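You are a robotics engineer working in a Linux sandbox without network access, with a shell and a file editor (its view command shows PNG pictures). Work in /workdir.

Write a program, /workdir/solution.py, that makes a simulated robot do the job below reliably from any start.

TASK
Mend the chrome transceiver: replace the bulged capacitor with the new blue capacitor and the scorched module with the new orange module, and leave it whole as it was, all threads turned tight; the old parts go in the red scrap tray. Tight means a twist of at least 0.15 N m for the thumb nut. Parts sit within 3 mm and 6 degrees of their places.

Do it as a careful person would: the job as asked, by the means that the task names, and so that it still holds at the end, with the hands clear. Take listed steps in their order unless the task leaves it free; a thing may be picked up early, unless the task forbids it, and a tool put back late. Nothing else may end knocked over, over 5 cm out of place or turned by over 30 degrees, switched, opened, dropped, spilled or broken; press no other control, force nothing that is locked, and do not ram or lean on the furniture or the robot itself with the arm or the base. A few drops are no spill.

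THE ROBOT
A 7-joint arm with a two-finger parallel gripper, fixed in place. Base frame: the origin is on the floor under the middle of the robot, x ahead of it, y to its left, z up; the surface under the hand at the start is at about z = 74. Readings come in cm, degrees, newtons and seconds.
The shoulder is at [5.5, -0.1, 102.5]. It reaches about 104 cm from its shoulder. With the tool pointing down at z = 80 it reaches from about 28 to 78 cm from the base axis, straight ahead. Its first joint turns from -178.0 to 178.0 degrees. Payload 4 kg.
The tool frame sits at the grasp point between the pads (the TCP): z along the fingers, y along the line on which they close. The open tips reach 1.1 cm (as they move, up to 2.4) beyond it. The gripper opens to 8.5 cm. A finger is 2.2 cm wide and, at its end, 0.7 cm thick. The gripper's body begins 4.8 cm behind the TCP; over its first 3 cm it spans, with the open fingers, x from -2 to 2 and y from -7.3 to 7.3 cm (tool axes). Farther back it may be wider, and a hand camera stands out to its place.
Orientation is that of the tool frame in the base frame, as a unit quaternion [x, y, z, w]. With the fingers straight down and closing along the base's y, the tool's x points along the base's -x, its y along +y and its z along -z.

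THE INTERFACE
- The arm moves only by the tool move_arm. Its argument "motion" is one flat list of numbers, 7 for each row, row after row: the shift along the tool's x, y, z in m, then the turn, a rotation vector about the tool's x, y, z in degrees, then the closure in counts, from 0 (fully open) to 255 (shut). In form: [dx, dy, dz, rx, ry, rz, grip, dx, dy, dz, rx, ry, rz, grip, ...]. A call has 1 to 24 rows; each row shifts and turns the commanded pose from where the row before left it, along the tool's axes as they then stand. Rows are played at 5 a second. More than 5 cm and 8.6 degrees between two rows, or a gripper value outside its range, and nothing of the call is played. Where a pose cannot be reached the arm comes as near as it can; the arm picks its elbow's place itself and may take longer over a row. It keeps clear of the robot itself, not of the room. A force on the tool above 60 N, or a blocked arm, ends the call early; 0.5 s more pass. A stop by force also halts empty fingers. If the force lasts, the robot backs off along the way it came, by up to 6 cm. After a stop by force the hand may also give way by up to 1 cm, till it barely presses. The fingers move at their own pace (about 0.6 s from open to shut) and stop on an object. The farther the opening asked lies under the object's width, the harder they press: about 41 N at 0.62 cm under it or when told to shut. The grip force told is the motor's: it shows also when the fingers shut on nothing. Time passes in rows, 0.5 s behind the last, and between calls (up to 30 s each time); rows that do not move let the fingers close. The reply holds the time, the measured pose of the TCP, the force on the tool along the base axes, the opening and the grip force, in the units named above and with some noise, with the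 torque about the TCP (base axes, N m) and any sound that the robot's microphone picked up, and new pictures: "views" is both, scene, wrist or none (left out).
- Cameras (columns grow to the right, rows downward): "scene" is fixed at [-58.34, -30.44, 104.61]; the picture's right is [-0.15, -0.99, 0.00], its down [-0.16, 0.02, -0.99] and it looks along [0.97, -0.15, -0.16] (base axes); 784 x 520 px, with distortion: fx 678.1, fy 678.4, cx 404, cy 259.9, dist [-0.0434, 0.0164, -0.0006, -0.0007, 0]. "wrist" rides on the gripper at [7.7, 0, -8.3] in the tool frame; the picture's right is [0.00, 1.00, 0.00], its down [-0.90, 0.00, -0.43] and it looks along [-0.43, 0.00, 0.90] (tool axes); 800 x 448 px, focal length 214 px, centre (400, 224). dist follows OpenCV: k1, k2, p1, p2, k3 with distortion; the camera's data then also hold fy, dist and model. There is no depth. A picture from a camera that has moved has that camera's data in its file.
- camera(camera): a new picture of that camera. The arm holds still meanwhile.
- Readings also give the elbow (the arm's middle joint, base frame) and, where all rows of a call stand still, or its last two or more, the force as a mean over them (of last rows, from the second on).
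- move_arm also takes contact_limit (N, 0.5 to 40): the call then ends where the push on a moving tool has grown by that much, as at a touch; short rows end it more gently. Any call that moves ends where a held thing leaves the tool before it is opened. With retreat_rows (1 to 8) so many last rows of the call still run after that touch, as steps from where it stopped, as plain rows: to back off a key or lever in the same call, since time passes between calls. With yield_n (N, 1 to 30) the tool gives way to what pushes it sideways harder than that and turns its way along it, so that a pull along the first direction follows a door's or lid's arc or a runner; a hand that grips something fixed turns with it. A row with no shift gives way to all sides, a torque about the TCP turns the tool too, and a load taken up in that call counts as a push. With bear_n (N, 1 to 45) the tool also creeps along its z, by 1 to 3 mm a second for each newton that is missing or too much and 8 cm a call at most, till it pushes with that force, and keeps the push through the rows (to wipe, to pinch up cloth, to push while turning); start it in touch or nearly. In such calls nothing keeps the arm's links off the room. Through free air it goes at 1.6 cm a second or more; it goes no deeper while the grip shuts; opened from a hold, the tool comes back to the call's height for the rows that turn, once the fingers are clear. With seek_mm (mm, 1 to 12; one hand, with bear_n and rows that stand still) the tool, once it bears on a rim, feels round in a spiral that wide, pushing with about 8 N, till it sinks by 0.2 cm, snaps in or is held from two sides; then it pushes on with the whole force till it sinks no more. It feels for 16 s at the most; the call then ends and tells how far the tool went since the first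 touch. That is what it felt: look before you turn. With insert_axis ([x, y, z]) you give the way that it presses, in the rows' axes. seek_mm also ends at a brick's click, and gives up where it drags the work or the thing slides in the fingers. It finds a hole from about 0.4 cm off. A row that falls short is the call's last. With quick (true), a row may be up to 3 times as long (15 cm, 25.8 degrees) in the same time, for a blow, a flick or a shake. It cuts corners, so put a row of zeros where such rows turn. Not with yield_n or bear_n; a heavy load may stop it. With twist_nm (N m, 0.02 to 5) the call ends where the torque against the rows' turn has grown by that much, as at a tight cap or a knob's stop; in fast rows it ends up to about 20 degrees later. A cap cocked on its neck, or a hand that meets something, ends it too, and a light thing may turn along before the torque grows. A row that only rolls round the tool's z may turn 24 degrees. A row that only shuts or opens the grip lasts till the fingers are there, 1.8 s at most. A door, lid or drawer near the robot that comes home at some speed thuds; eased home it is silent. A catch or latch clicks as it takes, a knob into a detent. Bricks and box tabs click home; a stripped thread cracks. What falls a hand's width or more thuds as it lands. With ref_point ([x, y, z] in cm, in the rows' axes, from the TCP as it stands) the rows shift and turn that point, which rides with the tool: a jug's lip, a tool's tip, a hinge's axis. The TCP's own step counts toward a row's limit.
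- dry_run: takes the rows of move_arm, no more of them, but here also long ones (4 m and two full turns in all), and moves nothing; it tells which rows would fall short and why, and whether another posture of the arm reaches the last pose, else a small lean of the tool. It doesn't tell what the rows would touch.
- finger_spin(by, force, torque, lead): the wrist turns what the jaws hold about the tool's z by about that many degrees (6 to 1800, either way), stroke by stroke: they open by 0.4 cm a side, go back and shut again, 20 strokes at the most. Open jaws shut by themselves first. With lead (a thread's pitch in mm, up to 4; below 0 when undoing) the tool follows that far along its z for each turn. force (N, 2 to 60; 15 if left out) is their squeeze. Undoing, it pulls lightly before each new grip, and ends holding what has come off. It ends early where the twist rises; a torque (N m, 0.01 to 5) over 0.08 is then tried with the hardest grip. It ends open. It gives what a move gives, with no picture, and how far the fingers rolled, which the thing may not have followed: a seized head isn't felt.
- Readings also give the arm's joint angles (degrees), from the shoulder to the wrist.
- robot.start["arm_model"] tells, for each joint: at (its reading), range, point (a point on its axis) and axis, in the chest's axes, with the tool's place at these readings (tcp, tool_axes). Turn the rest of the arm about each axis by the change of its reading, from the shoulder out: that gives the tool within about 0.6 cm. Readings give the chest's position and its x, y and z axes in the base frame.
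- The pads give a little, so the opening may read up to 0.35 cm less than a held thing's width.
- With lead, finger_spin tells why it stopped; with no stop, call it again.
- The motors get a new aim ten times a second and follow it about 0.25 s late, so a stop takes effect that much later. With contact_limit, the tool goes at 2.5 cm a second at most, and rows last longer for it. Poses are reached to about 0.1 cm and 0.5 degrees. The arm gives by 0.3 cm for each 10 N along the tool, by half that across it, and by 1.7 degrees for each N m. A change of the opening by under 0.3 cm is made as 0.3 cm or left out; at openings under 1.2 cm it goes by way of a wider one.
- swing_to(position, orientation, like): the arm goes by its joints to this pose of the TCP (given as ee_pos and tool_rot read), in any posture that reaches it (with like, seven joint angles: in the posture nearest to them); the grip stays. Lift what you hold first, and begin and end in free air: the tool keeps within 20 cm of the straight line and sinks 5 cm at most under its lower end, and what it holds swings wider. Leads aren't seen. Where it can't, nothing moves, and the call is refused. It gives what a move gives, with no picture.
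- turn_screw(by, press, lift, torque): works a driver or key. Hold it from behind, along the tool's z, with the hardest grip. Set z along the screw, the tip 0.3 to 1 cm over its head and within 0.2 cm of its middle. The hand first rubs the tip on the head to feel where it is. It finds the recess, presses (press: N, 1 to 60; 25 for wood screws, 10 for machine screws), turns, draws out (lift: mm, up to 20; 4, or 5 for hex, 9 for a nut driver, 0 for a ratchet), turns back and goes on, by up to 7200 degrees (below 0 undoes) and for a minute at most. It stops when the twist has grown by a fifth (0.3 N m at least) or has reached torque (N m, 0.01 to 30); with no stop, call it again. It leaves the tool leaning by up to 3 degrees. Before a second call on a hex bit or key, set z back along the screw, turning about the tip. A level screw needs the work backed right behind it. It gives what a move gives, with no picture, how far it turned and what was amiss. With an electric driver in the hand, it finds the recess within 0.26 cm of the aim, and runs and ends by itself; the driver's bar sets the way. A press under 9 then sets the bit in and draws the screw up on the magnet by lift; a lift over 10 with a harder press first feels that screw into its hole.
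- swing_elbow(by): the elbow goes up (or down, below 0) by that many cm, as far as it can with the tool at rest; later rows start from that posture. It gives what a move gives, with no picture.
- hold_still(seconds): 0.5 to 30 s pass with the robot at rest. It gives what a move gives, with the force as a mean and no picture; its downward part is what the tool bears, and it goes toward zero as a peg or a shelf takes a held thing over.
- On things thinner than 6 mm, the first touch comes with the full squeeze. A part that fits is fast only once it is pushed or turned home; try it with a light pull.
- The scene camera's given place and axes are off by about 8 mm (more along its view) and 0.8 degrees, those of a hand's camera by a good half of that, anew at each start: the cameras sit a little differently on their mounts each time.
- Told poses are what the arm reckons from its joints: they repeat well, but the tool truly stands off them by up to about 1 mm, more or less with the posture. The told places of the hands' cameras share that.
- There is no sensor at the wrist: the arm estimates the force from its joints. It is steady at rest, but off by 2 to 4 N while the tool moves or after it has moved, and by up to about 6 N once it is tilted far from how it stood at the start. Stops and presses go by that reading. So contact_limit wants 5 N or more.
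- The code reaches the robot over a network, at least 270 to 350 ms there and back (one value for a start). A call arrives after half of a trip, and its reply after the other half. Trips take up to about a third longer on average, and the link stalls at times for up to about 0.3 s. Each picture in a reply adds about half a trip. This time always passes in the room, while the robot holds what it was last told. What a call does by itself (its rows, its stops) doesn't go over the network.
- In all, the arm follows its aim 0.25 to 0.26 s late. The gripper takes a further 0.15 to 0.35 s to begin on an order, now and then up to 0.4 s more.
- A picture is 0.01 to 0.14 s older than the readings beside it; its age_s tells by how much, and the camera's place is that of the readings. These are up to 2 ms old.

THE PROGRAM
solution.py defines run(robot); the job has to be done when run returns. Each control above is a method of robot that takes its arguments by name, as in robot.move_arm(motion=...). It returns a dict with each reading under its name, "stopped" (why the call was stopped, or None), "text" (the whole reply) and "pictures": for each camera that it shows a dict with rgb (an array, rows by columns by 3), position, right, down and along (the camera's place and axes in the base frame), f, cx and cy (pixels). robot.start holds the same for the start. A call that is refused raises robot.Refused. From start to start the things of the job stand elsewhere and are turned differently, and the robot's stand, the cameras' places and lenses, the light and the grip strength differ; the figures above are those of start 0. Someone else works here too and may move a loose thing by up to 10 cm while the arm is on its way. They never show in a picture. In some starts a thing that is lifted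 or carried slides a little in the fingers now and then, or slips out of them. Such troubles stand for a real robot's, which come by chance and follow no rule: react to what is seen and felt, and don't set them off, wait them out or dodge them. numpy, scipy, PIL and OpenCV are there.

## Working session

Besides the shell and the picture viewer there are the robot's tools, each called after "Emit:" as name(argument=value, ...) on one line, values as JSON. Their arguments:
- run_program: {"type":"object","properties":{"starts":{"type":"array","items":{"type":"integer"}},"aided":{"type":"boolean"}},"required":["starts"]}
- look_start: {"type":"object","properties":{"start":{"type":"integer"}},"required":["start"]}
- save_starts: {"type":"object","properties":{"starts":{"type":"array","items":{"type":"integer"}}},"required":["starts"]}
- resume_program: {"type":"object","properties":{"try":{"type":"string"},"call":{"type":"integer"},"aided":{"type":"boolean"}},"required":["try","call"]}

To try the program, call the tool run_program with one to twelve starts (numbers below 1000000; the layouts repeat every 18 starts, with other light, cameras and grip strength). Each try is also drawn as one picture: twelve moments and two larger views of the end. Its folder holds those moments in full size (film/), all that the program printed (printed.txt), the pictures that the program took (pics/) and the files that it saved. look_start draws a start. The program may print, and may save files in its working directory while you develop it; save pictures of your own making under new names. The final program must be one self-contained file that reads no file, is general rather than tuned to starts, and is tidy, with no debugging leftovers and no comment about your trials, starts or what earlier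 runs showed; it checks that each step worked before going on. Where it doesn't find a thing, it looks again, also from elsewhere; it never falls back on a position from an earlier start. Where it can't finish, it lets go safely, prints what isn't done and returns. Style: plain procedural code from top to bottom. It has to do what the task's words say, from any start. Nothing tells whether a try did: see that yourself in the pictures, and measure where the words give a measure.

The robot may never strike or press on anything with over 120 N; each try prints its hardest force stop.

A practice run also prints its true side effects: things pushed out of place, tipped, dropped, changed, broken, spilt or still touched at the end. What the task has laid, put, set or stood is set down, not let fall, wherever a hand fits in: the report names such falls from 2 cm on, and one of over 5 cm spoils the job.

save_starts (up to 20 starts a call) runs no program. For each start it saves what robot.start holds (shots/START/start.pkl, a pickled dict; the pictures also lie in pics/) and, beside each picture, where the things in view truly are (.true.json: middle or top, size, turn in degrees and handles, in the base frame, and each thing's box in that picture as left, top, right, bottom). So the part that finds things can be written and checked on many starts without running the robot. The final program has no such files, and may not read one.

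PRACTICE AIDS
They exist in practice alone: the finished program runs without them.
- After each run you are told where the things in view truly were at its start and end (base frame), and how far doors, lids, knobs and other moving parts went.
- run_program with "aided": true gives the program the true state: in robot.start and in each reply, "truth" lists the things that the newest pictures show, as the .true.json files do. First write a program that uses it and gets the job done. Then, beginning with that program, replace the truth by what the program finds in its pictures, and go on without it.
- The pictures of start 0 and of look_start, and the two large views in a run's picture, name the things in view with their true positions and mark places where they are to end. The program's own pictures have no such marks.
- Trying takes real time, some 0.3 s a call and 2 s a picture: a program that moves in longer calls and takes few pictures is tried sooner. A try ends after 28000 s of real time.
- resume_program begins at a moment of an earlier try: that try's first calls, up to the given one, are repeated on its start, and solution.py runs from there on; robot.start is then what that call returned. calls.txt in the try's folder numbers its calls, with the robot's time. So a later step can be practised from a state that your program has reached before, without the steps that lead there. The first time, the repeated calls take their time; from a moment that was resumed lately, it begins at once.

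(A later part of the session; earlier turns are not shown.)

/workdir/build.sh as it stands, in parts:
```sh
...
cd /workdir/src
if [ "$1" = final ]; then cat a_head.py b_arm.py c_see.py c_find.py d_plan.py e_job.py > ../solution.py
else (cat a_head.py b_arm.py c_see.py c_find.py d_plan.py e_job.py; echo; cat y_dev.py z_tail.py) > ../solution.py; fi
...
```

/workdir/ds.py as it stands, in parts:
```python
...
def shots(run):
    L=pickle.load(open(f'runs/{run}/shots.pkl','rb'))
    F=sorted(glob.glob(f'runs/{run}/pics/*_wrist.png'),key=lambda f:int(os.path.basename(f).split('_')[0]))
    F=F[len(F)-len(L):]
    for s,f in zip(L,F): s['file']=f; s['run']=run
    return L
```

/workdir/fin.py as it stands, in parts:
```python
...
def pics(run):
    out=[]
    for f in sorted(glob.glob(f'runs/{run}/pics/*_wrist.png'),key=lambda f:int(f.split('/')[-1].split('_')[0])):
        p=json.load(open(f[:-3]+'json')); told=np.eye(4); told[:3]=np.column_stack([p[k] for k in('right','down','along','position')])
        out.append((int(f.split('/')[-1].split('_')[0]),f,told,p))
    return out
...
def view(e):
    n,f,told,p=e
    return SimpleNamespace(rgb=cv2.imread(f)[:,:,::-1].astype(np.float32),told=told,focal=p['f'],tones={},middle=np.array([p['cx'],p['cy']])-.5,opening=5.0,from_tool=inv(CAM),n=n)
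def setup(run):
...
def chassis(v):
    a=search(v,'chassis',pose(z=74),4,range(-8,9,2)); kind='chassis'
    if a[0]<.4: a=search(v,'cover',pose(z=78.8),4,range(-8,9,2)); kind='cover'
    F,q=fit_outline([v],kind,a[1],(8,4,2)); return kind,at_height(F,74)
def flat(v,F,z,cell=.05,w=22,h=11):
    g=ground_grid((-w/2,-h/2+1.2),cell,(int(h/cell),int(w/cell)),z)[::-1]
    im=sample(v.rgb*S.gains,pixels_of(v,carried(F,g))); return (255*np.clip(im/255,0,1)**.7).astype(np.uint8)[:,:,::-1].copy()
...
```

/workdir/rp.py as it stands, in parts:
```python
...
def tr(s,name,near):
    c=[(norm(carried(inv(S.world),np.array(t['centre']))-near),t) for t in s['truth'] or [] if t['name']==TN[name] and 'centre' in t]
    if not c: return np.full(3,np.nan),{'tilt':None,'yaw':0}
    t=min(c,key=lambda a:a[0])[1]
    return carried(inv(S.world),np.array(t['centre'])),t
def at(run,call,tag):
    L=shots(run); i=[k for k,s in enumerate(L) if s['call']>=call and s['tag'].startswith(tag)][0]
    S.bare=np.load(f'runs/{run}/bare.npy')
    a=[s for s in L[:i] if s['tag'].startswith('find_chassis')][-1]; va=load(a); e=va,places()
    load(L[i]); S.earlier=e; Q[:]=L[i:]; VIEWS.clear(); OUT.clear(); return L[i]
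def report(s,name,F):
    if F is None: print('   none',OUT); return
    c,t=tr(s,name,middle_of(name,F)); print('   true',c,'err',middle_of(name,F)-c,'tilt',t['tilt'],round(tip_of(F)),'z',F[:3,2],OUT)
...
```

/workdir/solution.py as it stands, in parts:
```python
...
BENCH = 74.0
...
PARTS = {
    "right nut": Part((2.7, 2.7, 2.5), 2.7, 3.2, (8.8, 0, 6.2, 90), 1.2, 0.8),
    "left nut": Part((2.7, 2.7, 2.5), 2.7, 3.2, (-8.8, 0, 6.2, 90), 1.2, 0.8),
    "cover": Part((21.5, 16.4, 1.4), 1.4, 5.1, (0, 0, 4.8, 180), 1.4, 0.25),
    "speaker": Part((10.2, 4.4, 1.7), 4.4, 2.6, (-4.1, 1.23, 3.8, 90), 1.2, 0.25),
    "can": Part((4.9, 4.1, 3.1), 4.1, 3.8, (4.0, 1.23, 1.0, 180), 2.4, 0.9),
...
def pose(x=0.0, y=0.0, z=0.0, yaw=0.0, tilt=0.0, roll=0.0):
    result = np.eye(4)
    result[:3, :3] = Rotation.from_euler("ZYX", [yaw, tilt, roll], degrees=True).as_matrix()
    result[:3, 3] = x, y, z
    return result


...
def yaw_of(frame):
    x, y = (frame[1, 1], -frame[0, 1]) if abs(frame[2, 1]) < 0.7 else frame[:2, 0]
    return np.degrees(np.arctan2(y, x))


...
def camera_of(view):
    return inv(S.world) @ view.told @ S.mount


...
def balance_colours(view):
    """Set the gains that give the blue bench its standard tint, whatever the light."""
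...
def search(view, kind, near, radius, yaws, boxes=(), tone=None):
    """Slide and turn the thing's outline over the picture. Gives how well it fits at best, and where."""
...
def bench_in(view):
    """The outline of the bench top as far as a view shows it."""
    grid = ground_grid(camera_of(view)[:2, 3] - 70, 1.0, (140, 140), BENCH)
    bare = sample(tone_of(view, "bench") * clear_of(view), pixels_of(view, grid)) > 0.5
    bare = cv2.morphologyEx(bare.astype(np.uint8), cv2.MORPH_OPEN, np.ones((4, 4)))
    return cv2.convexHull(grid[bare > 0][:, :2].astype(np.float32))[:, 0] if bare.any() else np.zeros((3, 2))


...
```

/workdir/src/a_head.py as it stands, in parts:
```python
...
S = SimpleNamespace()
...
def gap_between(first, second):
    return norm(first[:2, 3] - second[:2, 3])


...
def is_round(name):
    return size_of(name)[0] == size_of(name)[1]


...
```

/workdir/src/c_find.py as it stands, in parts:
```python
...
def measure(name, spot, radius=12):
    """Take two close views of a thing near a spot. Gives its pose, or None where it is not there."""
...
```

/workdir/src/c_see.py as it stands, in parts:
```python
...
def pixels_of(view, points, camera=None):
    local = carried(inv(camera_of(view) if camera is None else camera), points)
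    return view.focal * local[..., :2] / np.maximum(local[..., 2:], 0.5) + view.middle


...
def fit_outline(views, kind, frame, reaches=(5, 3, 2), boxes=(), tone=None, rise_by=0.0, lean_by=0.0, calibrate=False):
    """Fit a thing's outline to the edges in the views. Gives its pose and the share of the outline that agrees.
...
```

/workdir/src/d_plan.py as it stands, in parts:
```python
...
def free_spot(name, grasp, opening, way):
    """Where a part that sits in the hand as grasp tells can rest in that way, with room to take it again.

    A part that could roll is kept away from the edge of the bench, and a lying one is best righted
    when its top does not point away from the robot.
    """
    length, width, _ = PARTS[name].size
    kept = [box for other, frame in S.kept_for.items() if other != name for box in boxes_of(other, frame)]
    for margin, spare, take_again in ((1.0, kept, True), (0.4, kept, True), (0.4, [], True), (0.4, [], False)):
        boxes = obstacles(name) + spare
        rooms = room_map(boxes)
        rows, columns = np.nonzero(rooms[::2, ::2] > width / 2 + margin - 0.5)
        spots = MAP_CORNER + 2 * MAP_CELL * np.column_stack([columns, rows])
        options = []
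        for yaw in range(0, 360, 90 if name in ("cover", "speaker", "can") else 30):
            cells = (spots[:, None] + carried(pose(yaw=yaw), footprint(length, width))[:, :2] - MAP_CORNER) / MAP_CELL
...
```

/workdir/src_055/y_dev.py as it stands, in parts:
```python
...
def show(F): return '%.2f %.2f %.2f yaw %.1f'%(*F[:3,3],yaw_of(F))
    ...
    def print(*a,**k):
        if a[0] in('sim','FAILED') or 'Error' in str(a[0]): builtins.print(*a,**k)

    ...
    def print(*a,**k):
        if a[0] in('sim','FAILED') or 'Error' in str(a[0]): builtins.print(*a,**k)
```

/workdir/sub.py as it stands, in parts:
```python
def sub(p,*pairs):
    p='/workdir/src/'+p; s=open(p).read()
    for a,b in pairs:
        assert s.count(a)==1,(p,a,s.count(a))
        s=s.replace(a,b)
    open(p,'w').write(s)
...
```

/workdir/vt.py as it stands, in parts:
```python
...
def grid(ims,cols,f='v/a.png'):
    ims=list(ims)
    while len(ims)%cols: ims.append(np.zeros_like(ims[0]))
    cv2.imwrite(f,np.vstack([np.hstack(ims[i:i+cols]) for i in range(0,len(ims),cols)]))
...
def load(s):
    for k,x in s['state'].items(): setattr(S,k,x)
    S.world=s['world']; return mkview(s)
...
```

```bash
cd /workdir && cat > t44.py <<'E'
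from rp import *
run='054_start15'
L=shots(run)
ims=[]
for s in L:
    if s['call'] in (167,169,177,179):
        v=load(s) 
        im=(255*np.clip(v.rgb*S.gains/255,0,1)**0.75).astype(np.uint8)[:,:,::-1].copy()
        c,t=tr(s,'speaker',np.array([35,-15,75]))
        print(s['call'],c,t.get('tilt'),t.get('yaw'))
        if S.bench is not None:
            p=pixels_of(v,np.column_stack([S.bench,np.full(len(S.bench),74.)])).astype(np.int32)
            cv2.polylines(im,[p],True,(0,0,255),1)
        ims.append(im)
cv2.imwrite('v/a.png',np.vstack([np.hstack(ims[:2]),np.hstack(ims[2:4])]))
print(S.bench)
s=at(run,167,'measure')
print(S.place)
F=measure('speaker',np.array([35.3,-15.5])); report(s,'speaker',F)
E
python t44.py
```

```text
167 [ 35.89 -16.9   76.4 ] 90 -33.0
169 [ 35.89 -16.9   76.4 ] 90 -33.0
177 [ 35.89 -16.9   76.4 ] 90 -33.0
179 [ 35.89 -16.9   76.4 ] 90 -33.0
[[ 43.5  18. ]
 [-44.   18. ]
 [-44.  -19. ]
 [ 43.5 -19. ]]
{'tray': array([[ 0.2 , -0.98,  0.  , 18.63],
       [ 0.98,  0.2 ,  0.  ,  5.09],
       [ 0.  ,  0.  ,  1.  , 74.  ],
       [ 0.  ,  0.  ,  0.  ,  1.  ]]), 'new module': array([[  0.96,  -0.26,   0.  ,   0.44],
       [  0.26,   0.96,   0.  , -13.8 ],
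       [  0.  ,   0.  ,   1.  ,  74.  ],
       [  0.  ,   0.  ,   0.  ,   1.  ]]), 'new capacitor': array([[  0.  ,  -0.87,   0.5 ,  27.9 ],
       [  0.  ,   0.5 ,   0.87, -17.1 ],
       [ -1.  ,   0.  ,   0.  ,  74.9 ],
       [  0.  ,   0.  ,   0.  ,   1.  ]]), 'right nut': array([[-0.96,  0.27,  0.  , 28.05],
       [-0.27, -0.96,  0.  , -5.02],
       [ 0.  ,  0.  ,  1.  , 74.  ],
       [ 0.  ,  0.  ,  0.  ,  1.  ]]), 'left nut': array([[ -1.  ,   0.01,   0.  , -14.  ],
       [ -0.01,  -1.  ,   0.  , -16.16],
       [  0.  ,   0.  ,   1.  ,  74.  ],
       [  0.  ,   0.  ,   0.  ,   1.  ]]), 'cover': array([[ -1.  ,  -0.  ,   0.  , -27.02],
       [  0.  ,  -1.  ,   0.  ,  -2.  ],
       [  0.  ,   0.  ,   1.  ,  74.  ],
       [  0.  ,   0.  ,   0.  ,   1.  ]]), 'can': array([[ -1.  ,   0.  ,   0.  ,  -6.94],
       [ -0.  ,  -1.  ,   0.  , -14.98],
       [  0.  ,   0.  ,   1.  ,  74.  ],
       [  0.  ,   0.  ,   0.  ,   1.  ]]), 'speaker': array([[  0.21,  -0.98,  -0.  ,  36.  ],
       [ -0.98,  -0.21,   0.  , -17.  ],
       [ -0.  ,   0.  ,  -1.  ,  75.7 ],
       [  0.  ,   0.  ,   0.  ,   1.  ]])}
   none ['tipped spe/t90 0.37', 'tipped spe/t90 0.40']
```

View /workdir/v/a.png

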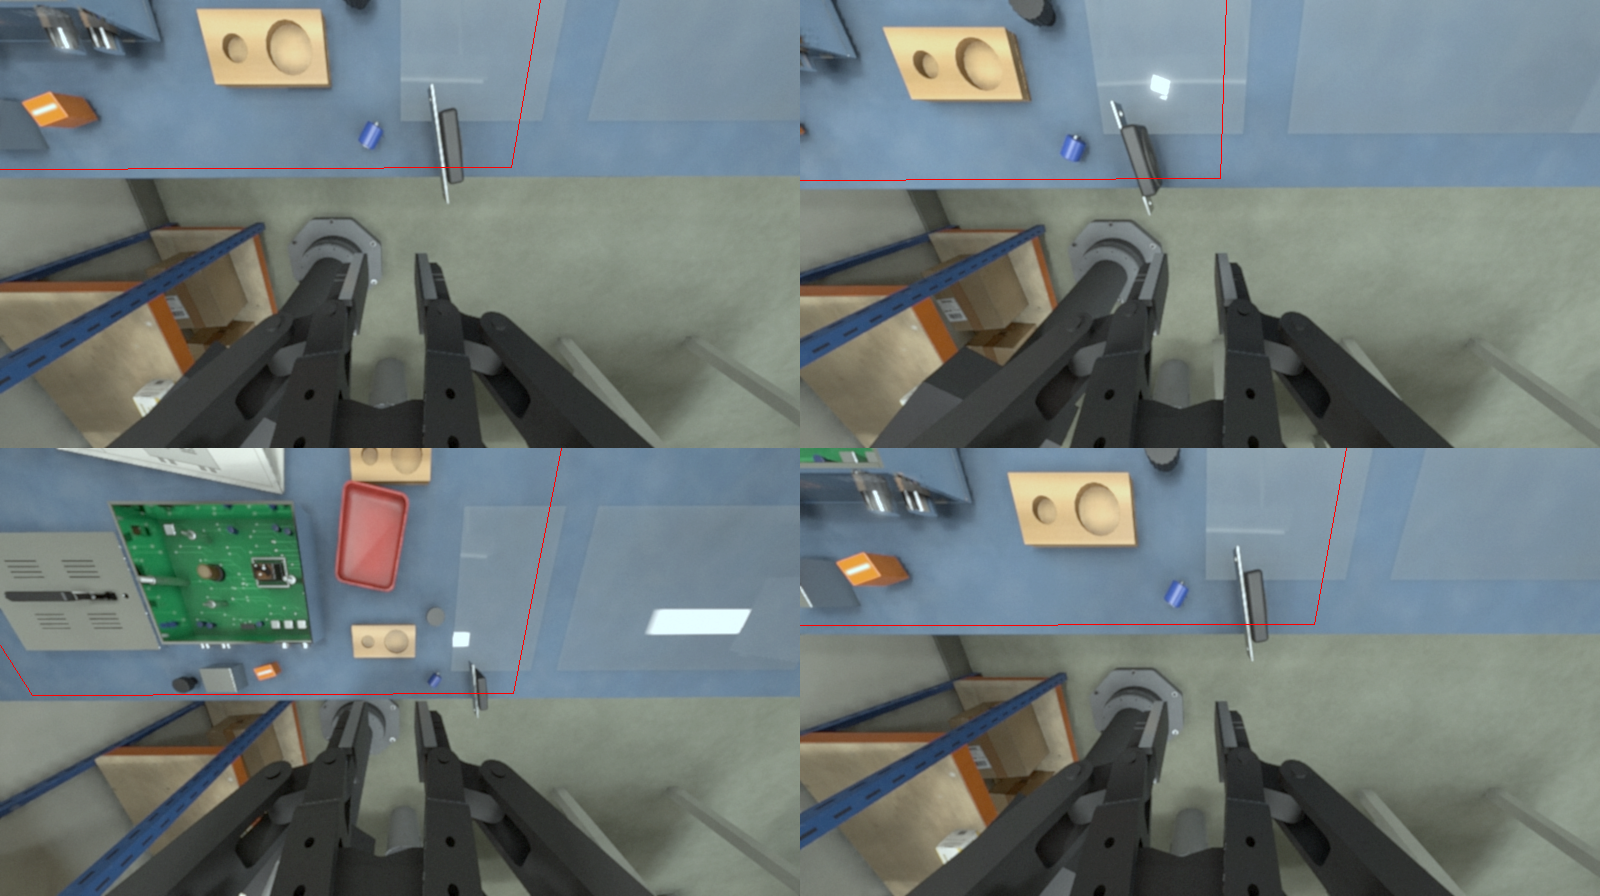

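```bash
cd /workdir && python - <<'E'
from sub import sub
sub('d_plan.py',("""    length, width, _ = PARTS[name].size
    kept = [""","""    (length, width, _), way = PARTS[name].size, pose(yaw=-yaw_of(way)) @ way
    kept = ["""))
E
./build.sh final; grep -n "way = PARTS" solution.py; rm -r src_055; cp -r src src_055; cp solution.py cand_055.py; tail -5 solution.py
```

```text
1208:    (length, width, _), way = PARTS[name].size, pose(yaw=-yaw_of(way)) @ way
    except (Mishap, robot.Refused) as mishap:
        print("The hand may not be clear:", mishap)
    for name in PARTS:
        if name not in S.done:
            print(f"Not done: the {name} is not", "in the scrap tray" if name.startswith("old") else "fitted and checked")
```

Emit:
run_program(starts=[192,193,194,195,196,197,198,199,200,201,202,203], aided=false)

```text
start 192: the program ran to its end; ended at 1718 s after 412 calls; force stops 0; side effects: none; picture: runs/055_start192/film.png
truly, at the start (base frame, cm): chrome cover middle [43.0, -50.1, 81.0], turned -135.0 degrees; blue capacitor middle [55.8, -39.5, 74.9], turned -115.0 degrees; orange module middle [21.4, -50.4, 75.2], turned 123.0 degrees; thumb nut middle [49.2, -43.9, 81.4], turned -135.0 degrees; thumb nut middle [36.8, -56.3, 81.4], turned -135.0 degrees; red scrap tray top [31.0, -65.1, 74.4], turned 26.0 degrees
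truly, at the end (base frame, cm): chrome cover middle [43.0, -50.1, 81.0], turned -135.0 degrees; thumb nut middle [49.2, -43.8, 81.4], turned 95.0 degrees; thumb nut middle [36.8, -56.3, 81.4], turned -144.0 degrees; bulged capacitor middle [33.2, -64.1, 75.7], turned -154.0 degrees; scorched module middle [28.7, -66.3, 75.6], turned -154.0 degrees; red scrap tray top [31.0, -65.1, 74.4], turned 26.0 degrees; transceiver chassis middle [42.6, -49.6, 77.7], turned -135.0 degrees; red scrap tray middle [31.0, -65.1, 75.1], turned 26.0 degrees; transceiver leaflet middle [54.8, -76.1, 87.3], turned -133.0 degrees

start 193: the program ran to its end; ended at 1723 s after 412 calls; force stops 0; side effects: none; picture: runs/055_start193/film.png
truly, at the start (base frame, cm): chrome cover middle [35.9, -43.0, 81.0], turned -135.0 degrees; blue capacitor middle [10.0, -57.6, 74.9], turned 8.0 degrees; orange module middle [6.8, -50.4, 75.2], turned -122.0 degrees; thumb nut middle [42.1, -36.8, 81.4], turned -135.0 degrees; thumb nut middle [29.7, -49.2, 81.4], turned -135.0 degrees; red scrap tray top [23.9, -61.4, 74.4], turned -135.0 degrees; transceiver chassis middle [35.5, -42.5, 77.7], turned -135.0 degrees
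truly, at the end (base frame, cm): chrome cover middle [36.0, -43.0, 81.0], turned -135.0 degrees; thumb nut middle [42.1, -36.7, 81.4], turned -72.0 degrees; thumb nut middle [29.7, -49.2, 81.4], turned 30.0 degrees; bulged capacitor middle [22.8, -62.2, 75.7], turned 165.0 degrees; scorched module middle [25.7, -59.5, 75.6], turned -135.0 degrees; red scrap tray top [23.9, -61.4, 74.4], turned -135.0 degrees; transceiver chassis middle [35.5, -42.5, 77.7], turned -135.0 degrees; transceiver leaflet middle [47.1, -68.6, 87.3], turned -126.0 degrees; red scrap tray middle [23.9, -61.4, 75.1], turned -135.0 degrees

start 194: the program ran to its end; ended at 1733 s after 402 calls; force stops 0; side effects: none; picture: runs/055_start194/film.png
truly, at the start (base frame, cm): chrome cover middle [43.0, 50.1, 81.0], turned -45.0 degrees; blue capacitor middle [50.7, 19.5, 74.9], turned 76.0 degrees; orange module middle [46.9, 24.7, 75.2], turned -142.0 degrees; thumb nut middle [36.8, 56.3, 81.4], turned -45.0 degrees; thumb nut middle [49.2, 43.8, 81.4], turned -45.0 degrees; red scrap tray top [58.1, 36.1, 74.4], turned -64.0 degrees; red scrap tray middle [58.1, 36.1, 75.1], turned -64.0 degrees; transceiver chassis middle [42.5, 49.6, 77.7], turned -45.0 degrees; short bubble sheet middle [68.4, 21.1, 74.2], its own corners [[55.0, 17.5, 74.2], [64.9, 7.6, 74.2], [81.9, 24.6, 74.2], [72.0, 34.5, 74.2]], 100% lying open
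truly, at the end (base frame, cm): chrome cover middle [42.9, 50.1, 81.0], turned -45.0 degrees; thumb nut middle [36.7, 56.3, 81.4], turned 21.0 degrees; thumb nut middle [49.2, 43.9, 81.4], turned -111.0 degrees; bulged capacitor middle [58.4, 35.5, 75.7], turned -4.0 degrees; scorched module middle [56.5, 39.2, 75.6], turned -63.0 degrees; red scrap tray top [58.1, 36.1, 74.4], turned -64.0 degrees; transceiver chassis middle [42.5, 49.6, 77.7], turned -45.0 degrees; transceiver leaflet middle [68.0, 64.6, 87.3], turned -47.0 degrees; red scrap tray middle [58.1, 36.1, 75.1], turned -64.0 degrees

start 195: the program ran to its end; ended at 1785 s after 440 calls; force stops 0; side effects: none; picture: runs/055_start195/film.png
truly, at the start (base frame, cm): chrome cover middle [50.1, -50.1, 81.0], turned -135.0 degrees; blue capacitor middle [18.7, -59.2, 74.9], turned -77.0 degrees; orange module middle [40.0, -40.6, 75.2], turned 61.0 degrees; thumb nut middle [56.3, -43.9, 81.4], turned -135.0 degrees; thumb nut middle [43.8, -56.3, 81.4], turned -135.0 degrees; red scrap tray top [40.5, -66.8, 74.4], turned 123.0 degrees
truly, at the end (base frame, cm): chrome cover middle [50.0, -50.0, 81.0], turned -135.0 degrees; thumb nut middle [56.2, -43.8, 81.4], turned -66.0 degrees; thumb nut middle [43.8, -56.2, 81.4], turned 63.0 degrees; bulged capacitor middle [38.9, -64.8, 75.7], turned 124.0 degrees; scorched module middle [41.8, -69.1, 75.6], turned 123.0 degrees; red scrap tray top [40.5, -66.8, 74.4], turned 123.0 degrees; transceiver chassis middle [49.6, -49.6, 77.7], turned -135.0 degrees; transceiver leaflet middle [75.5, -58.5, 87.3], turned -145.0 degrees; red scrap tray middle [40.5, -66.8, 75.1], turned 123.0 degrees

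start 196: the program ran to its end; ended at 1711 s after 405 calls; force stops 0; side effects: none; picture: runs/055_start196/film.png
truly, at the start (base frame, cm): chrome cover middle [43.0, -43.0, 81.0], turned -135.0 degrees; blue capacitor middle [20.7, -61.0, 74.9], turned -44.0 degrees; orange module middle [27.9, -38.8, 75.2], turned 22.0 degrees; thumb nut middle [49.2, -36.8, 81.4], turned -135.0 degrees; thumb nut middle [36.8, -49.2, 81.4], turned -135.0 degrees; red scrap tray top [29.2, -58.1, 74.4], turned 132.0 degrees; short bubble sheet middle [14.0, -68.5, 74.2], its own corners [[10.5, -55.0, 74.2], [0.6, -64.9, 74.2], [17.5, -81.9, 74.2], [27.4, -72.0, 74.2]], 100% lying open; red scrap tray middle [29.2, -58.1, 75.1], turned 132.0 degrees
truly, at the end (base frame, cm): chrome cover middle [43.0, -43.0, 81.0], turned -135.0 degrees; thumb nut middle [49.2, -36.8, 81.4], turned -74.0 degrees; thumb nut middle [36.8, -49.2, 81.4], turned -93.0 degrees; bulged capacitor middle [28.1, -57.0, 75.7], turned -138.0 degrees; scorched module middle [30.8, -59.9, 75.6], turned 132.0 degrees; red scrap tray top [29.2, -58.1, 74.4], turned 132.0 degrees; transceiver chassis middle [42.5, -42.6, 77.7], turned -135.0 degrees; transceiver leaflet middle [57.0, -68.2, 87.3], turned -136.0 degrees; red scrap tray middle [29.2, -58.1, 75.1], turned 132.0 degrees

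start 197: the program ran to its end; ended at 1908 s after 492 calls; force stops 0; side effects: none; picture: runs/055_start197/film.png
truly, at the start (base frame, cm): chrome cover middle [35.9, -43.0, 81.0], turned -135.0 degrees; blue capacitor middle [8.8, -48.4, 74.9], turned -106.0 degrees; orange module middle [14.7, -39.4, 75.2], turned -67.0 degrees; thumb nut middle [42.1, -36.8, 81.4], turned -135.0 degrees; thumb nut middle [29.7, -49.2, 81.4], turned -135.0 degrees; red scrap tray top [21.6, -57.9, 74.4], turned -115.0 degrees; short bubble sheet middle [6.9, -68.4, 74.2], its own corners [[3.4, -55.0, 74.2], [-6.5, -64.9, 74.2], [10.4, -81.9, 74.2], [20.3, -72.0, 74.2]], 100% lying open; red scrap tray middle [21.6, -57.9, 75.1], turned -115.0 degrees
truly, at the end (base frame, cm): chrome cover middle [35.9, -43.1, 81.0], turned -135.0 degrees; thumb nut middle [42.1, -36.8, 81.4], turned -115.0 degrees; thumb nut middle [29.7, -49.3, 81.4], turned -165.0 degrees; bulged capacitor middle [22.3, -56.2, 75.3], turned -113.0 degrees; scorched module middle [20.5, -60.2, 75.6], turned -115.0 degrees; red scrap tray top [21.6, -57.9, 74.4], turned -115.0 degrees; transceiver chassis middle [35.4, -42.6, 77.7], turned -135.0 degrees; transceiver leaflet middle [61.9, -49.2, 87.3], turned -127.0 degrees; red scrap tray middle [21.6, -57.9, 75.1], turned -115.0 degrees
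the transceiver is nowhere to be seen: trying again
the old capacitor slipped out of the fingers: trying again
the fingers did not get the can: trying again

start 198: the program ran to its end; ended at 1934 s after 479 calls; force stops 0; side effects: none; picture: runs/055_start198/film.png
truly, at the start (base frame, cm): chrome cover middle [35.9, -43.0, 81.0], turned -135.0 degrees; blue capacitor middle [13.0, -44.6, 74.9], turned 133.0 degrees; orange module middle [26.3, -52.7, 75.2], turned 77.0 degrees; thumb nut middle [42.1, -36.8, 81.4], turned -135.0 degrees; thumb nut middle [29.7, -49.2, 81.4], turned -135.0 degrees; red scrap tray top [18.7, -59.4, 74.4], turned 58.0 degrees; transceiver chassis middle [35.5, -42.5, 77.7], turned -135.0 degrees; red scrap tray middle [18.7, -59.4, 75.1], turned 58.0 degrees; transceiver leaflet middle [56.5, -59.1, 87.3], turned -152.0 degrees
truly, at the end (base frame, cm): chrome cover middle [35.9, -43.0, 81.0], turned -135.0 degrees; thumb nut middle [42.1, -36.8, 81.4], turned -89.0 degrees; thumb nut middle [29.6, -49.2, 81.4], turned -145.0 degrees; bulged capacitor middle [19.3, -58.0, 75.7], turned -178.0 degrees; scorched module middle [17.3, -61.5, 75.6], turned -122.0 degrees; red scrap tray top [18.7, -59.4, 74.4], turned 58.0 degrees; transceiver chassis middle [35.4, -42.5, 77.7], turned -135.0 degrees; transceiver leaflet middle [56.5, -59.1, 87.3], turned -152.0 degrees; red scrap tray middle [18.7, -59.4, 75.1], turned 58.0 degrees
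the fingers did not get the right nut: trying again

start 199: the program ran to its end; ended at 1817 s after 449 calls; force stops 0; side effects: none; picture: runs/055_start199/film.png
truly, at the start (base frame, cm): chrome cover middle [43.0, -35.9, 81.0], turned -135.0 degrees; blue capacitor middle [31.4, -25.6, 74.9], turned -136.0 degrees; orange module middle [13.5, -47.5, 75.2], turned 123.0 degrees; thumb nut middle [49.2, -29.7, 81.4], turned -135.0 degrees; thumb nut middle [36.8, -42.2, 81.4], turned -135.0 degrees; red scrap tray top [30.6, -49.9, 74.4], turned -148.0 degrees; short bubble sheet middle [14.0, -61.4, 74.2], its own corners [[10.5, -47.9, 74.2], [0.6, -57.8, 74.2], [17.5, -74.8, 74.2], [27.4, -64.9, 74.2]], 100% lying open; red scrap tray middle [30.6, -49.9, 75.1], turned -148.0 degrees
truly, at the end (base frame, cm): chrome cover middle [43.0, -35.9, 81.0], turned -135.0 degrees; thumb nut middle [49.2, -29.7, 81.4], turned 26.0 degrees; thumb nut middle [36.7, -42.1, 81.4], turned -84.0 degrees; bulged capacitor middle [29.3, -50.3, 75.7], turned 139.0 degrees; scorched module middle [32.6, -48.5, 75.6], turned -148.0 degrees; red scrap tray top [30.6, -49.9, 74.4], turned -148.0 degrees; transceiver chassis middle [42.5, -35.5, 77.7], turned -135.0 degrees; transceiver leaflet middle [63.0, -49.5, 87.3], turned -139.0 degrees; red scrap tray middle [30.6, -49.9, 75.1], turned -148.0 degrees
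the fingers did not get the can: trying again
the cover slipped out of the fingers: trying again

start 200: the program ran to its end; ended at 1988 s after 508 calls; force stops 0; side effects: none; picture: runs/055_start200/film.png
truly, at the start (base frame, cm): chrome cover middle [43.0, -50.1, 81.0], turned -135.0 degrees; blue capacitor middle [25.1, -61.0, 74.9], turned -43.0 degrees; orange module middle [27.8, -45.1, 75.2], turned 149.0 degrees; thumb nut middle [49.2, -43.9, 81.4], turned -135.0 degrees; thumb nut middle [36.8, -56.3, 81.4], turned -135.0 degrees; red scrap tray top [31.0, -68.5, 74.4], turned -135.0 degrees; transceiver chassis middle [42.5, -49.6, 77.7], turned -135.0 degrees
truly, at the end (base frame, cm): chrome cover middle [43.0, -50.1, 81.0], turned -134.0 degrees; thumb nut middle [49.2, -43.8, 81.4], turned -150.0 degrees; thumb nut middle [36.8, -56.3, 81.4], turned -115.0 degrees; bulged capacitor middle [31.9, -67.3, 75.7], turned 135.0 degrees; scorched module middle [29.2, -70.2, 75.6], turned -105.0 degrees; red scrap tray top [31.0, -68.5, 74.4], turned -135.0 degrees; transceiver chassis middle [42.5, -49.6, 77.7], turned -135.0 degrees; transceiver leaflet middle [67.9, -65.1, 87.3], turned -138.0 degrees; red scrap tray middle [31.0, -68.5, 75.1], turned -135.0 degrees
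the speaker does not go in: trying again
the fingers did not get the cover: trying again

start 201: the program ran to its end; ended at 1751 s after 423 calls; force stops 0; side effects: none; picture: runs/055_start201/film.png
truly, at the start (base frame, cm): chrome cover middle [43.0, -50.1, 81.0], turned -135.0 degrees; blue capacitor middle [55.6, -37.7, 74.9], turned -105.0 degrees; orange module middle [18.8, -52.2, 75.2], turned -111.0 degrees; thumb nut middle [49.2, -43.8, 81.4], turned -135.0 degrees; thumb nut middle [36.8, -56.3, 81.4], turned -135.0 degrees; red scrap tray top [31.0, -68.4, 74.4], turned -135.0 degrees
truly, at the end (base frame, cm): chrome cover middle [43.0, -50.2, 81.0], turned -135.0 degrees; thumb nut middle [49.2, -43.9, 81.4], turned 110.0 degrees; thumb nut middle [36.7, -56.3, 81.4], turned -126.0 degrees; bulged capacitor middle [30.1, -69.7, 75.7], turned -45.0 degrees; scorched module middle [32.6, -66.6, 75.6], turned -135.0 degrees; red scrap tray top [31.0, -68.5, 74.4], turned -135.0 degrees; transceiver chassis middle [42.5, -49.6, 77.7], turned -135.0 degrees; transceiver leaflet middle [57.1, -73.0, 87.3], turned -131.0 degrees; red scrap tray middle [31.0, -68.5, 75.1], turned -135.0 degrees
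the fingers came down on something: trying again

start 202: the program ran to its end; ended at 1740 s after 416 calls; force stops 0; side effects: none; picture: runs/055_start202/film.png
truly, at the start (base frame, cm): chrome cover middle [43.0, 50.1, 81.0], turned -45.0 degrees; blue capacitor middle [43.6, 28.6, 74.9], turned 81.0 degrees; orange module middle [59.0, 24.6, 75.2], turned 86.0 degrees; thumb nut middle [36.8, 56.3, 81.4], turned -45.0 degrees; thumb nut middle [49.2, 43.8, 81.4], turned -45.0 degrees; red scrap tray top [61.4, 38.0, 74.4], turned -45.0 degrees; short bubble sheet middle [68.4, 21.1, 74.2], its own corners [[55.0, 17.5, 74.2], [64.9, 7.6, 74.2], [81.9, 24.6, 74.2], [72.0, 34.5, 74.2]], 100% lying open; red scrap tray middle [61.4, 38.0, 75.1], turned -45.0 degrees
truly, at the end (base frame, cm): chrome cover middle [43.0, 50.1, 81.0], turned -45.0 degrees; thumb nut middle [36.8, 56.3, 81.4], turned 140.0 degrees; thumb nut middle [49.2, 43.8, 81.4], turned 136.0 degrees; bulged capacitor middle [60.9, 38.2, 75.7], turned -105.0 degrees; scorched module middle [63.9, 35.5, 75.6], turned -45.0 degrees; red scrap tray top [61.4, 38.0, 74.4], turned -45.0 degrees; transceiver chassis middle [42.6, 49.6, 77.7], turned -45.0 degrees; transceiver leaflet middle [54.8, 76.0, 87.3], turned -33.0 degrees; red scrap tray middle [61.4, 38.0, 75.1], turned -45.0 degrees

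start 203: the program ran to its end; ended at 1799 s after 436 calls; force stops 0; side effects: none; picture: runs/055_start203/film.png
truly, at the start (base frame, cm): chrome cover middle [46.5, -53.6, 81.0], turned -135.0 degrees; blue capacitor middle [19.0, -59.5, 74.9], turned 116.0 degrees; orange module middle [35.5, -43.0, 75.2], turned -126.0 degrees; thumb nut middle [52.7, -47.4, 81.4], turned -135.0 degrees; thumb nut middle [40.3, -59.8, 81.4], turned -135.0 degrees; red scrap tray top [33.4, -67.7, 74.4], turned -170.0 degrees
truly, at the end (base frame, cm): chrome cover middle [46.6, -53.6, 81.0], turned -135.0 degrees; thumb nut middle [52.7, -47.4, 81.4], turned -87.0 degrees; thumb nut middle [40.3, -59.8, 81.4], turned -56.0 degrees; bulged capacitor middle [32.3, -69.5, 75.7], turned 100.0 degrees; scorched module middle [34.8, -67.5, 75.6], turned -110.0 degrees; red scrap tray top [33.4, -67.7, 74.4], turned -170.0 degrees; transceiver chassis middle [46.1, -53.1, 77.7], turned -135.0 degrees; red scrap tray middle [33.4, -67.7, 75.1], turned -170.0 degrees; transceiver leaflet middle [62.7, -80.9, 87.3], turned -140.0 degrees
the fingers did not get the new capacitor: trying again
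```

```bash
cd /workdir; cat fin2.py; echo ------; cat fin.py; for i in $(seq 192 203); do echo "== $i"; cat runs/055_start$i/printed.txt | head -8; done
```

```text
from fin import *
ims=[]
for run in sys.argv[1:]:
    V,P=setup(run); O=[r for r in [(v,*chassis(v)) for v in V] if r[1]=='chassis']
    def warm(r):
        a=flat(r[0],r[2],3.4)[100:132,268:332].astype(float); return np.percentile(a[...,2]-a[...,0],97)
    def capin(r): return search(r[0],'new capacitor',r[2]@pose(*PARTS['new capacitor'].seat),.2,[0])[0]>.4
    c=[r for r in O if warm(r)>25]; v,k,F=c[-1]
    g=ground_grid((1,-1.27),.02,(250,300),3.4)[::-1]; im=sample(v.rgb*S.gains,pixels_of(v,carried(F,g))); im=(255*np.clip(im/255,0,1)**1.3).astype(np.uint8)[:,:,::-1].copy()
    for d,col in ((0,(255,0,0)),(15,(0,0,255))): cv2.rectangle(im,(75-d,75-d),(225+d,175+d),col,1)
    cv2.putText(im,'%s/%d'%(run[-3:],v.n),(4,22),0,.7,(0,255,255),2); ims.append(im)
grid(ims,4)
------
# checks on a final-build run from its pictures alone
from vt import *
import glob,sys,re
def pics(run):
    out=[]
    for f in sorted(glob.glob(f'runs/{run}/pics/*_wrist.png'),key=lambda f:int(f.split('/')[-1].split('_')[0])):
        p=json.load(open(f[:-3]+'json')); told=np.eye(4); told[:3]=np.column_stack([p[k] for k in('right','down','along','position')])
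        out.append((int(f.split('/')[-1].split('_')[0]),f,told,p))
    return out
CAM=np.array([[0,-.9,-.43,7.7],[1,0,0,0],[0,-.43,.9,-8.3],[0,0,0,1]])
def view(e):
    n,f,told,p=e
    return SimpleNamespace(rgb=cv2.imread(f)[:,:,::-1].astype(np.float32),told=told,focal=p['f'],tones={},middle=np.array([p['cx'],p['cy']])-.5,opening=5.0,from_tool=inv(CAM),n=n)
def setup(run):
    P=pics(run); S.mount=np.eye(4); S.gains=np.ones(3,np.float32); S.bench=None
    i=[k for k,e in enumerate(P) if abs(e[2][2,3]-104)<.3][0]
    T=P[i+3][2]; S.world=pose(*P[i][2][:2,3],0,np.degrees(np.arctan2(T[1,0],T[0,0])))
    V=[view(e) for e in P[i:i+5]]; balance_colours(V[0])
    _,F=search(V[0],'cover',pose(z=78.8),14,range(-30,30,2)); F,q=fit_outline(V,'cover',F,(12,8,4,2,2),calibrate=True)
    S.world=at_height(S.world@F,0); out=[]
    for e in P[i+5:]:
        C=inv(S.world)@e[2]
        if abs(C[2,3]-102)<.4 and norm(C[:2,3])<3.5: out.append(view(e))
    return out,P
def chassis(v):
    a=search(v,'chassis',pose(z=74),4,range(-8,9,2)); kind='chassis'
    if a[0]<.4: a=search(v,'cover',pose(z=78.8),4,range(-8,9,2)); kind='cover'
    F,q=fit_outline([v],kind,a[1],(8,4,2)); return kind,at_height(F,74)
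def flat(v,F,z,cell=.05,w=22,h=11):
    g=ground_grid((-w/2,-h/2+1.2),cell,(int(h/cell),int(w/cell)),z)[::-1]
    im=sample(v.rgb*S.gains,pixels_of(v,carried(F,g))); return (255*np.clip(im/255,0,1)**.7).astype(np.uint8)[:,:,::-1].copy()
if __name__=='__main__':
    ims=[]
    for run in sys.argv[1:]:
        V,P=setup(run); R=[(v,*chassis(v)) for v in V]; prev=R[0][2]; msg=[]
        for v,k,F in R:
            if gap_between(F,prev)>.3 or abs(yaw_of(F)-yaw_of(prev))>1: msg.append('pic %d %s'%(v.n,show(F)))
            prev=F
        print(run,'chassis moves:',msg)
        O=[r for r in R if r[1]=='chassis']; row=[]
        def inside(v,F,name,kind):
            G,q=fit_outline([v],kind,F@pose(*PARTS[name].seat),(3,2)); D=inv(F@pose(*PARTS[name].seat))@G
            return '%s %.2f %4.1f q%.1f'%(name.split()[-1][:4],norm(D[:2,3]),0 if is_round(name) else yaw_of(D),q)
        def best(name,kind):
            c=[(search(v,kind,F@pose(*PARTS[name].seat),.3,[0])[0],i) for i,(v,k,F) in enumerate(O)]
            top=max(c)[0]; return O[max(i for s,i in c if s>.8*top)]
        v,k,F=[r for r in O if np.abs(flat(r[0],r[2],4.1)[60:160,250:350].astype(float)-flat(O[-1][0],O[-1][2],4.1)[60:160,250:350]).mean()>14][-1]; a=flat(v,F,3.4); txt=[inside(v,F,'new capacitor','new capacitor'),inside(v,F,'new module','new module')]
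        v,k,F=O[-1]; b=flat(v,F,4.6); txt+=[inside(v,F,'can','can'),inside(v,F,'speaker','speaker')]
        print('   ',' | '.join(txt)); cv2.putText(a,run[-3:],(4,22),0,.8,(255,255,255),2); ims+=[a,b]
    grid(ims,4)
== 192
== 193
== 194
== 195
== 196
== 197
the transceiver is nowhere to be seen: trying again
the old capacitor slipped out of the fingers: trying again
the fingers did not get the can: trying again
== 198
the fingers did not get the right nut: trying again
== 199
the fingers did not get the can: trying again
the cover slipped out of the fingers: trying again
== 200
the speaker does not go in: trying again
the fingers did not get the cover: trying again
== 201
the fingers came down on something: trying again
== 202
== 203
the fingers did not get the new capacitor: trying again
```

```bash
cd /workdir && cat > fin3.py <<'E'
from fin import *
ims=[]
for run in sys.argv[1:]:
    V,P=setup(run); R=[(v,*chassis(v)) for v in V]; prev=R[0][2]; msg=[]
    for v,k,F in R:
        if gap_between(F,prev)>.3 or abs(yaw_of(F)-yaw_of(prev))>1: msg.append('pic %d %s'%(v.n,show(F)))
        prev=F
    print(run,'chassis moves:',msg)
    O=[r for r in R if r[1]=='chassis']
    def inside(v,F,name,kind):
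        G,q=fit_outline([v],kind,F@pose(*PARTS[name].seat),(3,2)); D=inv(F@pose(*PARTS[name].seat))@G
        return '%s %.2f %4.1f q%.1f'%(name.split()[-1][:4],norm(D[:2,3]),0 if is_round(name) else yaw_of(D),q)
    def warm(r):
        a=flat(r[0],r[2],3.4)[100:132,268:332].astype(float); return np.percentile(a[...,2]-a[...,0],97)
    def green(r):
        a=flat(r[0],r[2],5)[60:160,100:180].astype(float); return (a[...,1]-a[...,2]>25).mean()
    v,k,F=[r for r in O if warm(r)>25 and green(r)>.3][-1]; a=flat(v,F,3.4); txt=[inside(v,F,'new capacitor','new capacitor'),inside(v,F,'new module','new module')]
    v,k,F=O[-1]; b=flat(v,F,4.6); txt+=[inside(v,F,'can','can'),inside(v,F,'speaker','speaker')]
    print('   ',' | '.join(txt)); cv2.putText(a,run[-3:],(4,22),0,.8,(255,255,255),2); ims+=[a,b]
grid(ims,4)
E
time python fin3.py $(for i in $(seq 192 203); do echo 055_start$i; done)
```

```text
055_start192 chassis moves: []
    capa 0.11  0.0 q1.0 | modu 0.24  0.5 q0.3 | can 0.06  1.1 q0.1 | spea 0.19  0.2 q0.9
055_start193 chassis moves: []
    capa 0.11  0.0 q1.0 | modu 0.36  1.9 q0.2 | can 0.02  0.1 q0.5 | spea 0.13  0.2 q0.9
055_start194 chassis moves: []
    capa 0.11  0.0 q1.0 | modu 0.26  0.3 q0.3 | can 0.03  1.1 q0.6 | spea 0.07  0.2 q0.9
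055_start195 chassis moves: []
    capa 0.12  0.0 q1.0 | modu 0.23  0.2 q0.5 | can 0.05 -0.1 q0.5 | spea 0.06  0.5 q0.8
055_start196 chassis moves: []
    capa 0.10  0.0 q1.0 | modu 0.26  0.1 q0.5 | can 0.02  0.3 q0.3 | spea 0.07  0.0 q0.9
055_start197 chassis moves: []
    capa 0.10  0.0 q1.0 | modu 0.24  0.2 q0.7 | can 0.05 -0.1 q0.6 | spea 0.05  0.0 q0.9
055_start198 chassis moves: []
    capa 0.10  0.0 q1.0 | modu 0.32 -0.8 q0.2 | can 0.03  0.1 q0.3 | spea 0.08 -0.4 q0.9
055_start199 chassis moves: []
    capa 0.09  0.0 q1.0 | modu 0.01 -0.1 q0.2 | can 0.06 -0.1 q0.4 | spea 0.06  0.0 q0.9
055_start200 chassis moves: []
    capa 0.10  0.0 q1.0 | modu 0.29 -1.9 q0.3 | can 0.06  0.1 q0.1 | spea 0.10 -0.4 q0.9
055_start201 chassis moves: []
    capa 0.10  0.0 q1.0 | modu 0.37  0.2 q0.5 | can 0.02  0.1 q0.6 | spea 0.06  0.1 q0.9
055_start202 chassis moves: []
    capa 0.10  0.0 q1.0 | modu 0.23 -1.4 q0.6 | can 0.05  0.0 q0.4 | spea 0.11  0.1 q0.9
055_start203 chassis moves: []
    capa 0.10  0.0 q1.0 | modu 0.30 -0.7 q0.4 | can 0.04  0.9 q0.2 | spea 0.07 -0.1 q0.9
real	0m58.793s
user	0m56.377s
sys	0m1.524s
```

View /workdir/v/a.png

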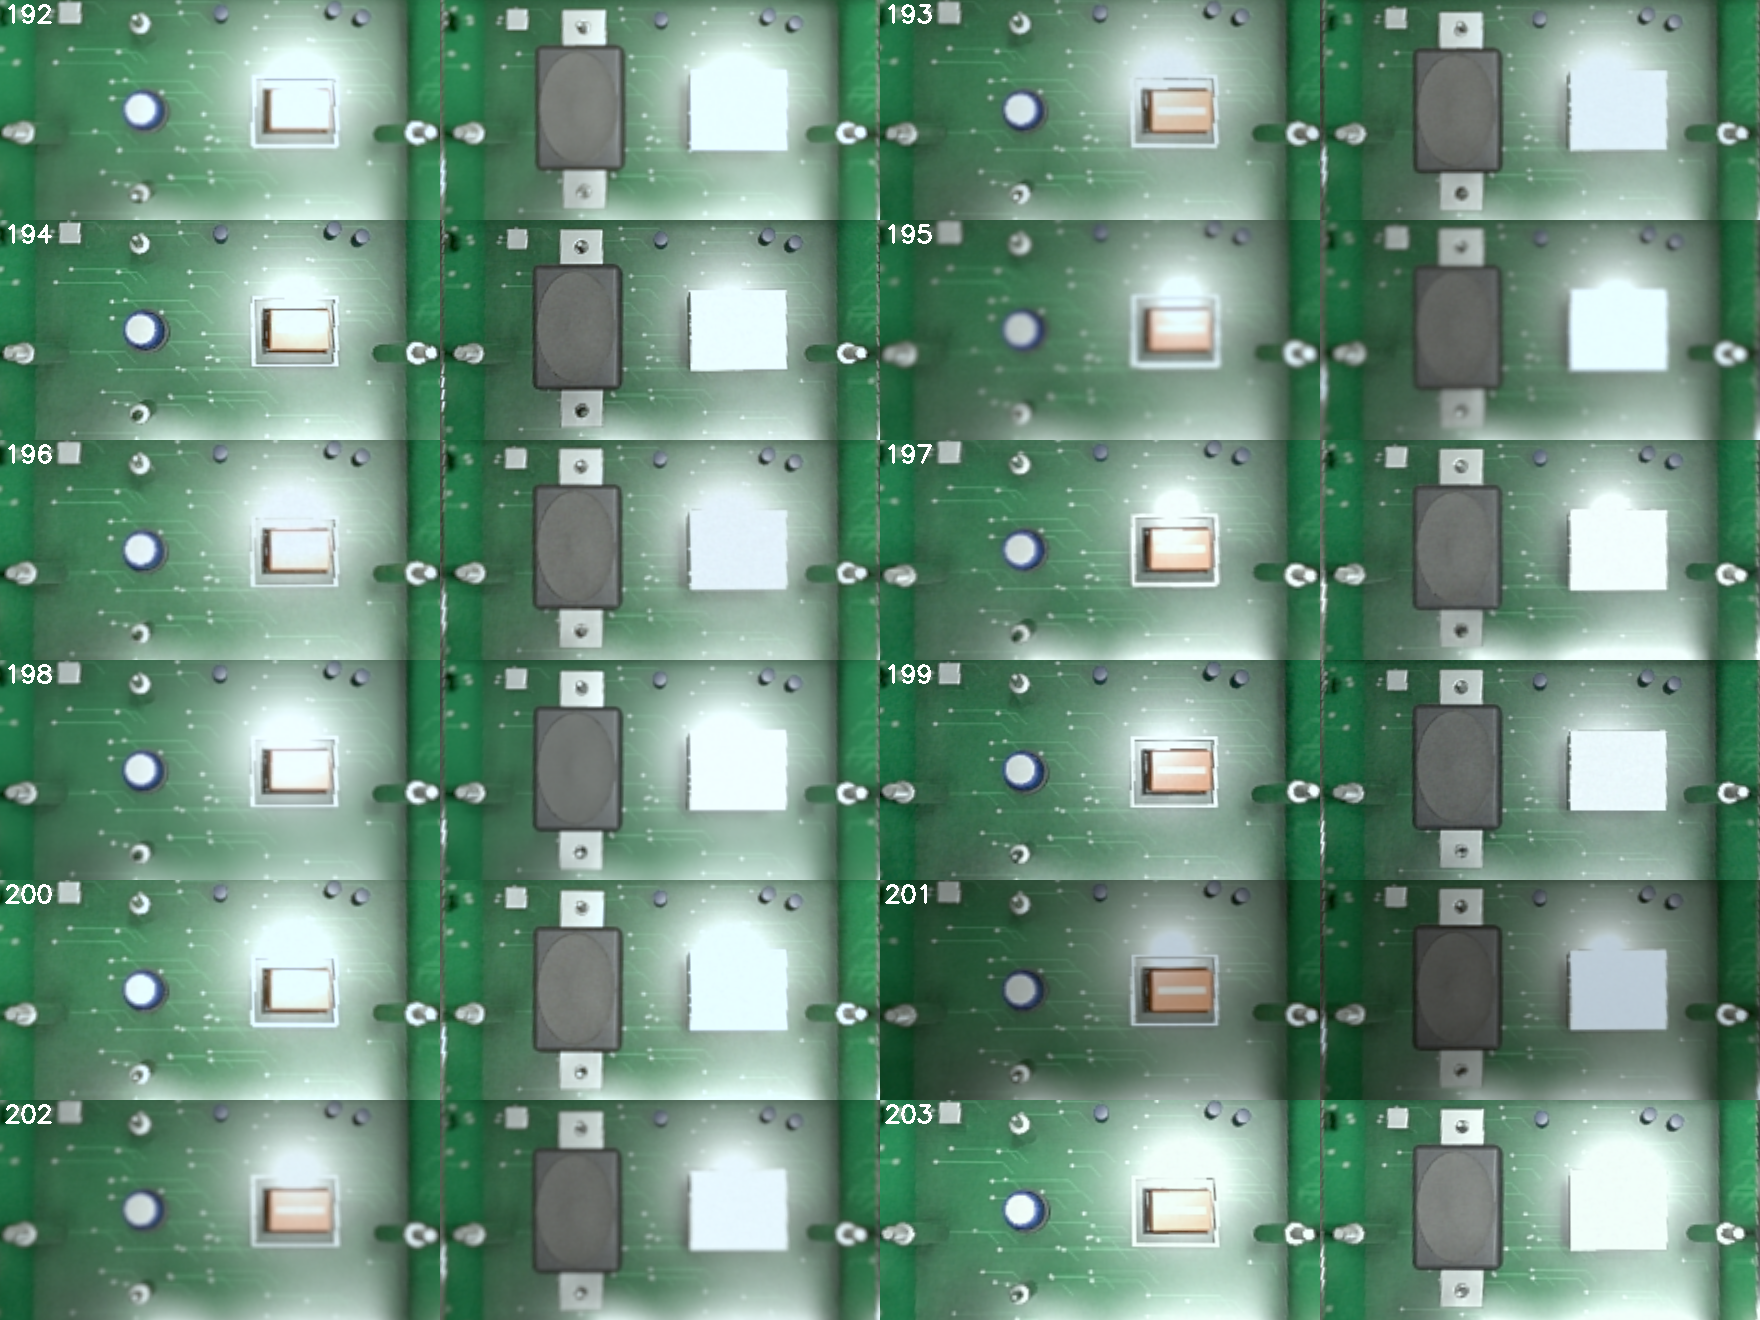

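```bash
cd /workdir && ls runs/055_start200; head -3 runs/055_start200/calls.txt; grep -n "seek_mm\|bear_n" runs/055_start200/calls.txt | cut -c1-200 | head -30; head -30 runs/055_start197/calls.txt | cut -c1-160
```

```text
calls.txt
film
film.png
pics
printed.txt
solution.py
1 1.2 s move_arm
2 9.7 s swing_to
3 10.9 s move_arm
1 1.1 s move_arm
2 6.8 s swing_to
3 8.0 s move_arm
4 10.2 s swing_to
5 11.4 s move_arm
6 14.4 s swing_to
7 16.4 s move_arm
8 19.2 s swing_to
9 20.5 s move_arm
10 23.0 s swing_to
11 24.2 s move_arm
12 25.6 s move_arm
13 27.6 s swing_to
14 28.8 s move_arm
15 31.2 s swing_to
16 32.6 s move_arm
17 38.8 s swing_to
18 40.0 s move_arm
19 49.5 s swing_to
20 50.7 s move_arm
21 55.0 s swing_to
22 56.2 s move_arm
23 59.5 s swing_to
24 60.7 s move_arm
25 65.0 s swing_to
26 66.3 s move_arm
27 68.7 s swing_to
28 69.9 s move_arm
29 72.8 s swing_to
30 74.0 s move_arm
```

```bash
cd /workdir && cp solution.py final_055.py && python - <<'E'
import cv2,glob,numpy as np
fs=sorted(glob.glob('runs/055_start197/pics/*_wrist.png'),key=lambda f:int(f.split('/')[-1].split('_')[0]))[:9]
print(fs)
ims=[cv2.resize(cv2.imread(f),(600,336)) for f in fs]
cv2.imwrite('v/a.png',np.vstack([np.hstack(ims[i:i+3]) for i in (0,3,6)]))
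E
cat > t45.py <<'E'
from fin import *
P=pics('055_start197')
S.mount=np.eye(4); S.gains=np.ones(3,np.float32); S.bench=None; S.world=np.eye(4)
for e in P[:9]:
    v=view(e); v.opening=8.5; balance_colours(v); S.bench=bench_in(v)
    s,F=search(v,"far cover",pose(*camera_of(v)[:2,3],BENCH+4.8),55,range(0,180,5))
    print(e[0],camera_of(v)[:3,3].round(1),round(s,2),F[:2,3].round(1),round(yaw_of(F)),S.gains)
E
python t45.py
```

```text
['runs/055_start197/pics/000_wrist.png', 'runs/055_start197/pics/001_wrist.png', 'runs/055_start197/pics/004_wrist.png', 'runs/055_start197/pics/006_wrist.png', 'runs/055_start197/pics/009_wrist.png', 'runs/055_start197/pics/011_wrist.png', 'runs/055_start197/pics/014_wrist.png', 'runs/055_start197/pics/015_wrist.png', 'runs/055_start197/pics/018_wrist.png']
0 [-14.7 -45.5 107.8] 0.36 [  5.2 -64.3] 140 [0.94 1.   0.99]
1 [-14.7 -45.5 107.8] 0.36 [  5.2 -64.3] 140 [0.94 1.   0.99]
4 [ -8.  -48.8 116.8] 0.32 [ 40.1 -91.6] 55 [0.94 1.   0.99]
6 [ -3.4 -53.2 116.8] 0.32 [ 43.6 -94.5] 50 [0.94 1.   0.99]
9 [  5.9 -58.4 116.8] 0.33 [ 38.2 -50.2] 130 [0.94 1.   0.99]
11 [ 24.1 -52.6 116.8] 0.81 [ 36.1 -42.4] 45 [0.94 1.   1.  ]
14 [ 38.2 -45.3 116.8] 0.46 [ 37.1 -39.7] 140 [0.94 1.   1.  ]
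15 [ 38.2 -45.3 116.8] 0.46 [ 37.1 -39.7] 140 [0.94 1.   1.  ]
18 [ 39.3 -42.5 116.8] 0.46 [ 37.1 -43.3] 45 [0.94 1.   1.  ]
```

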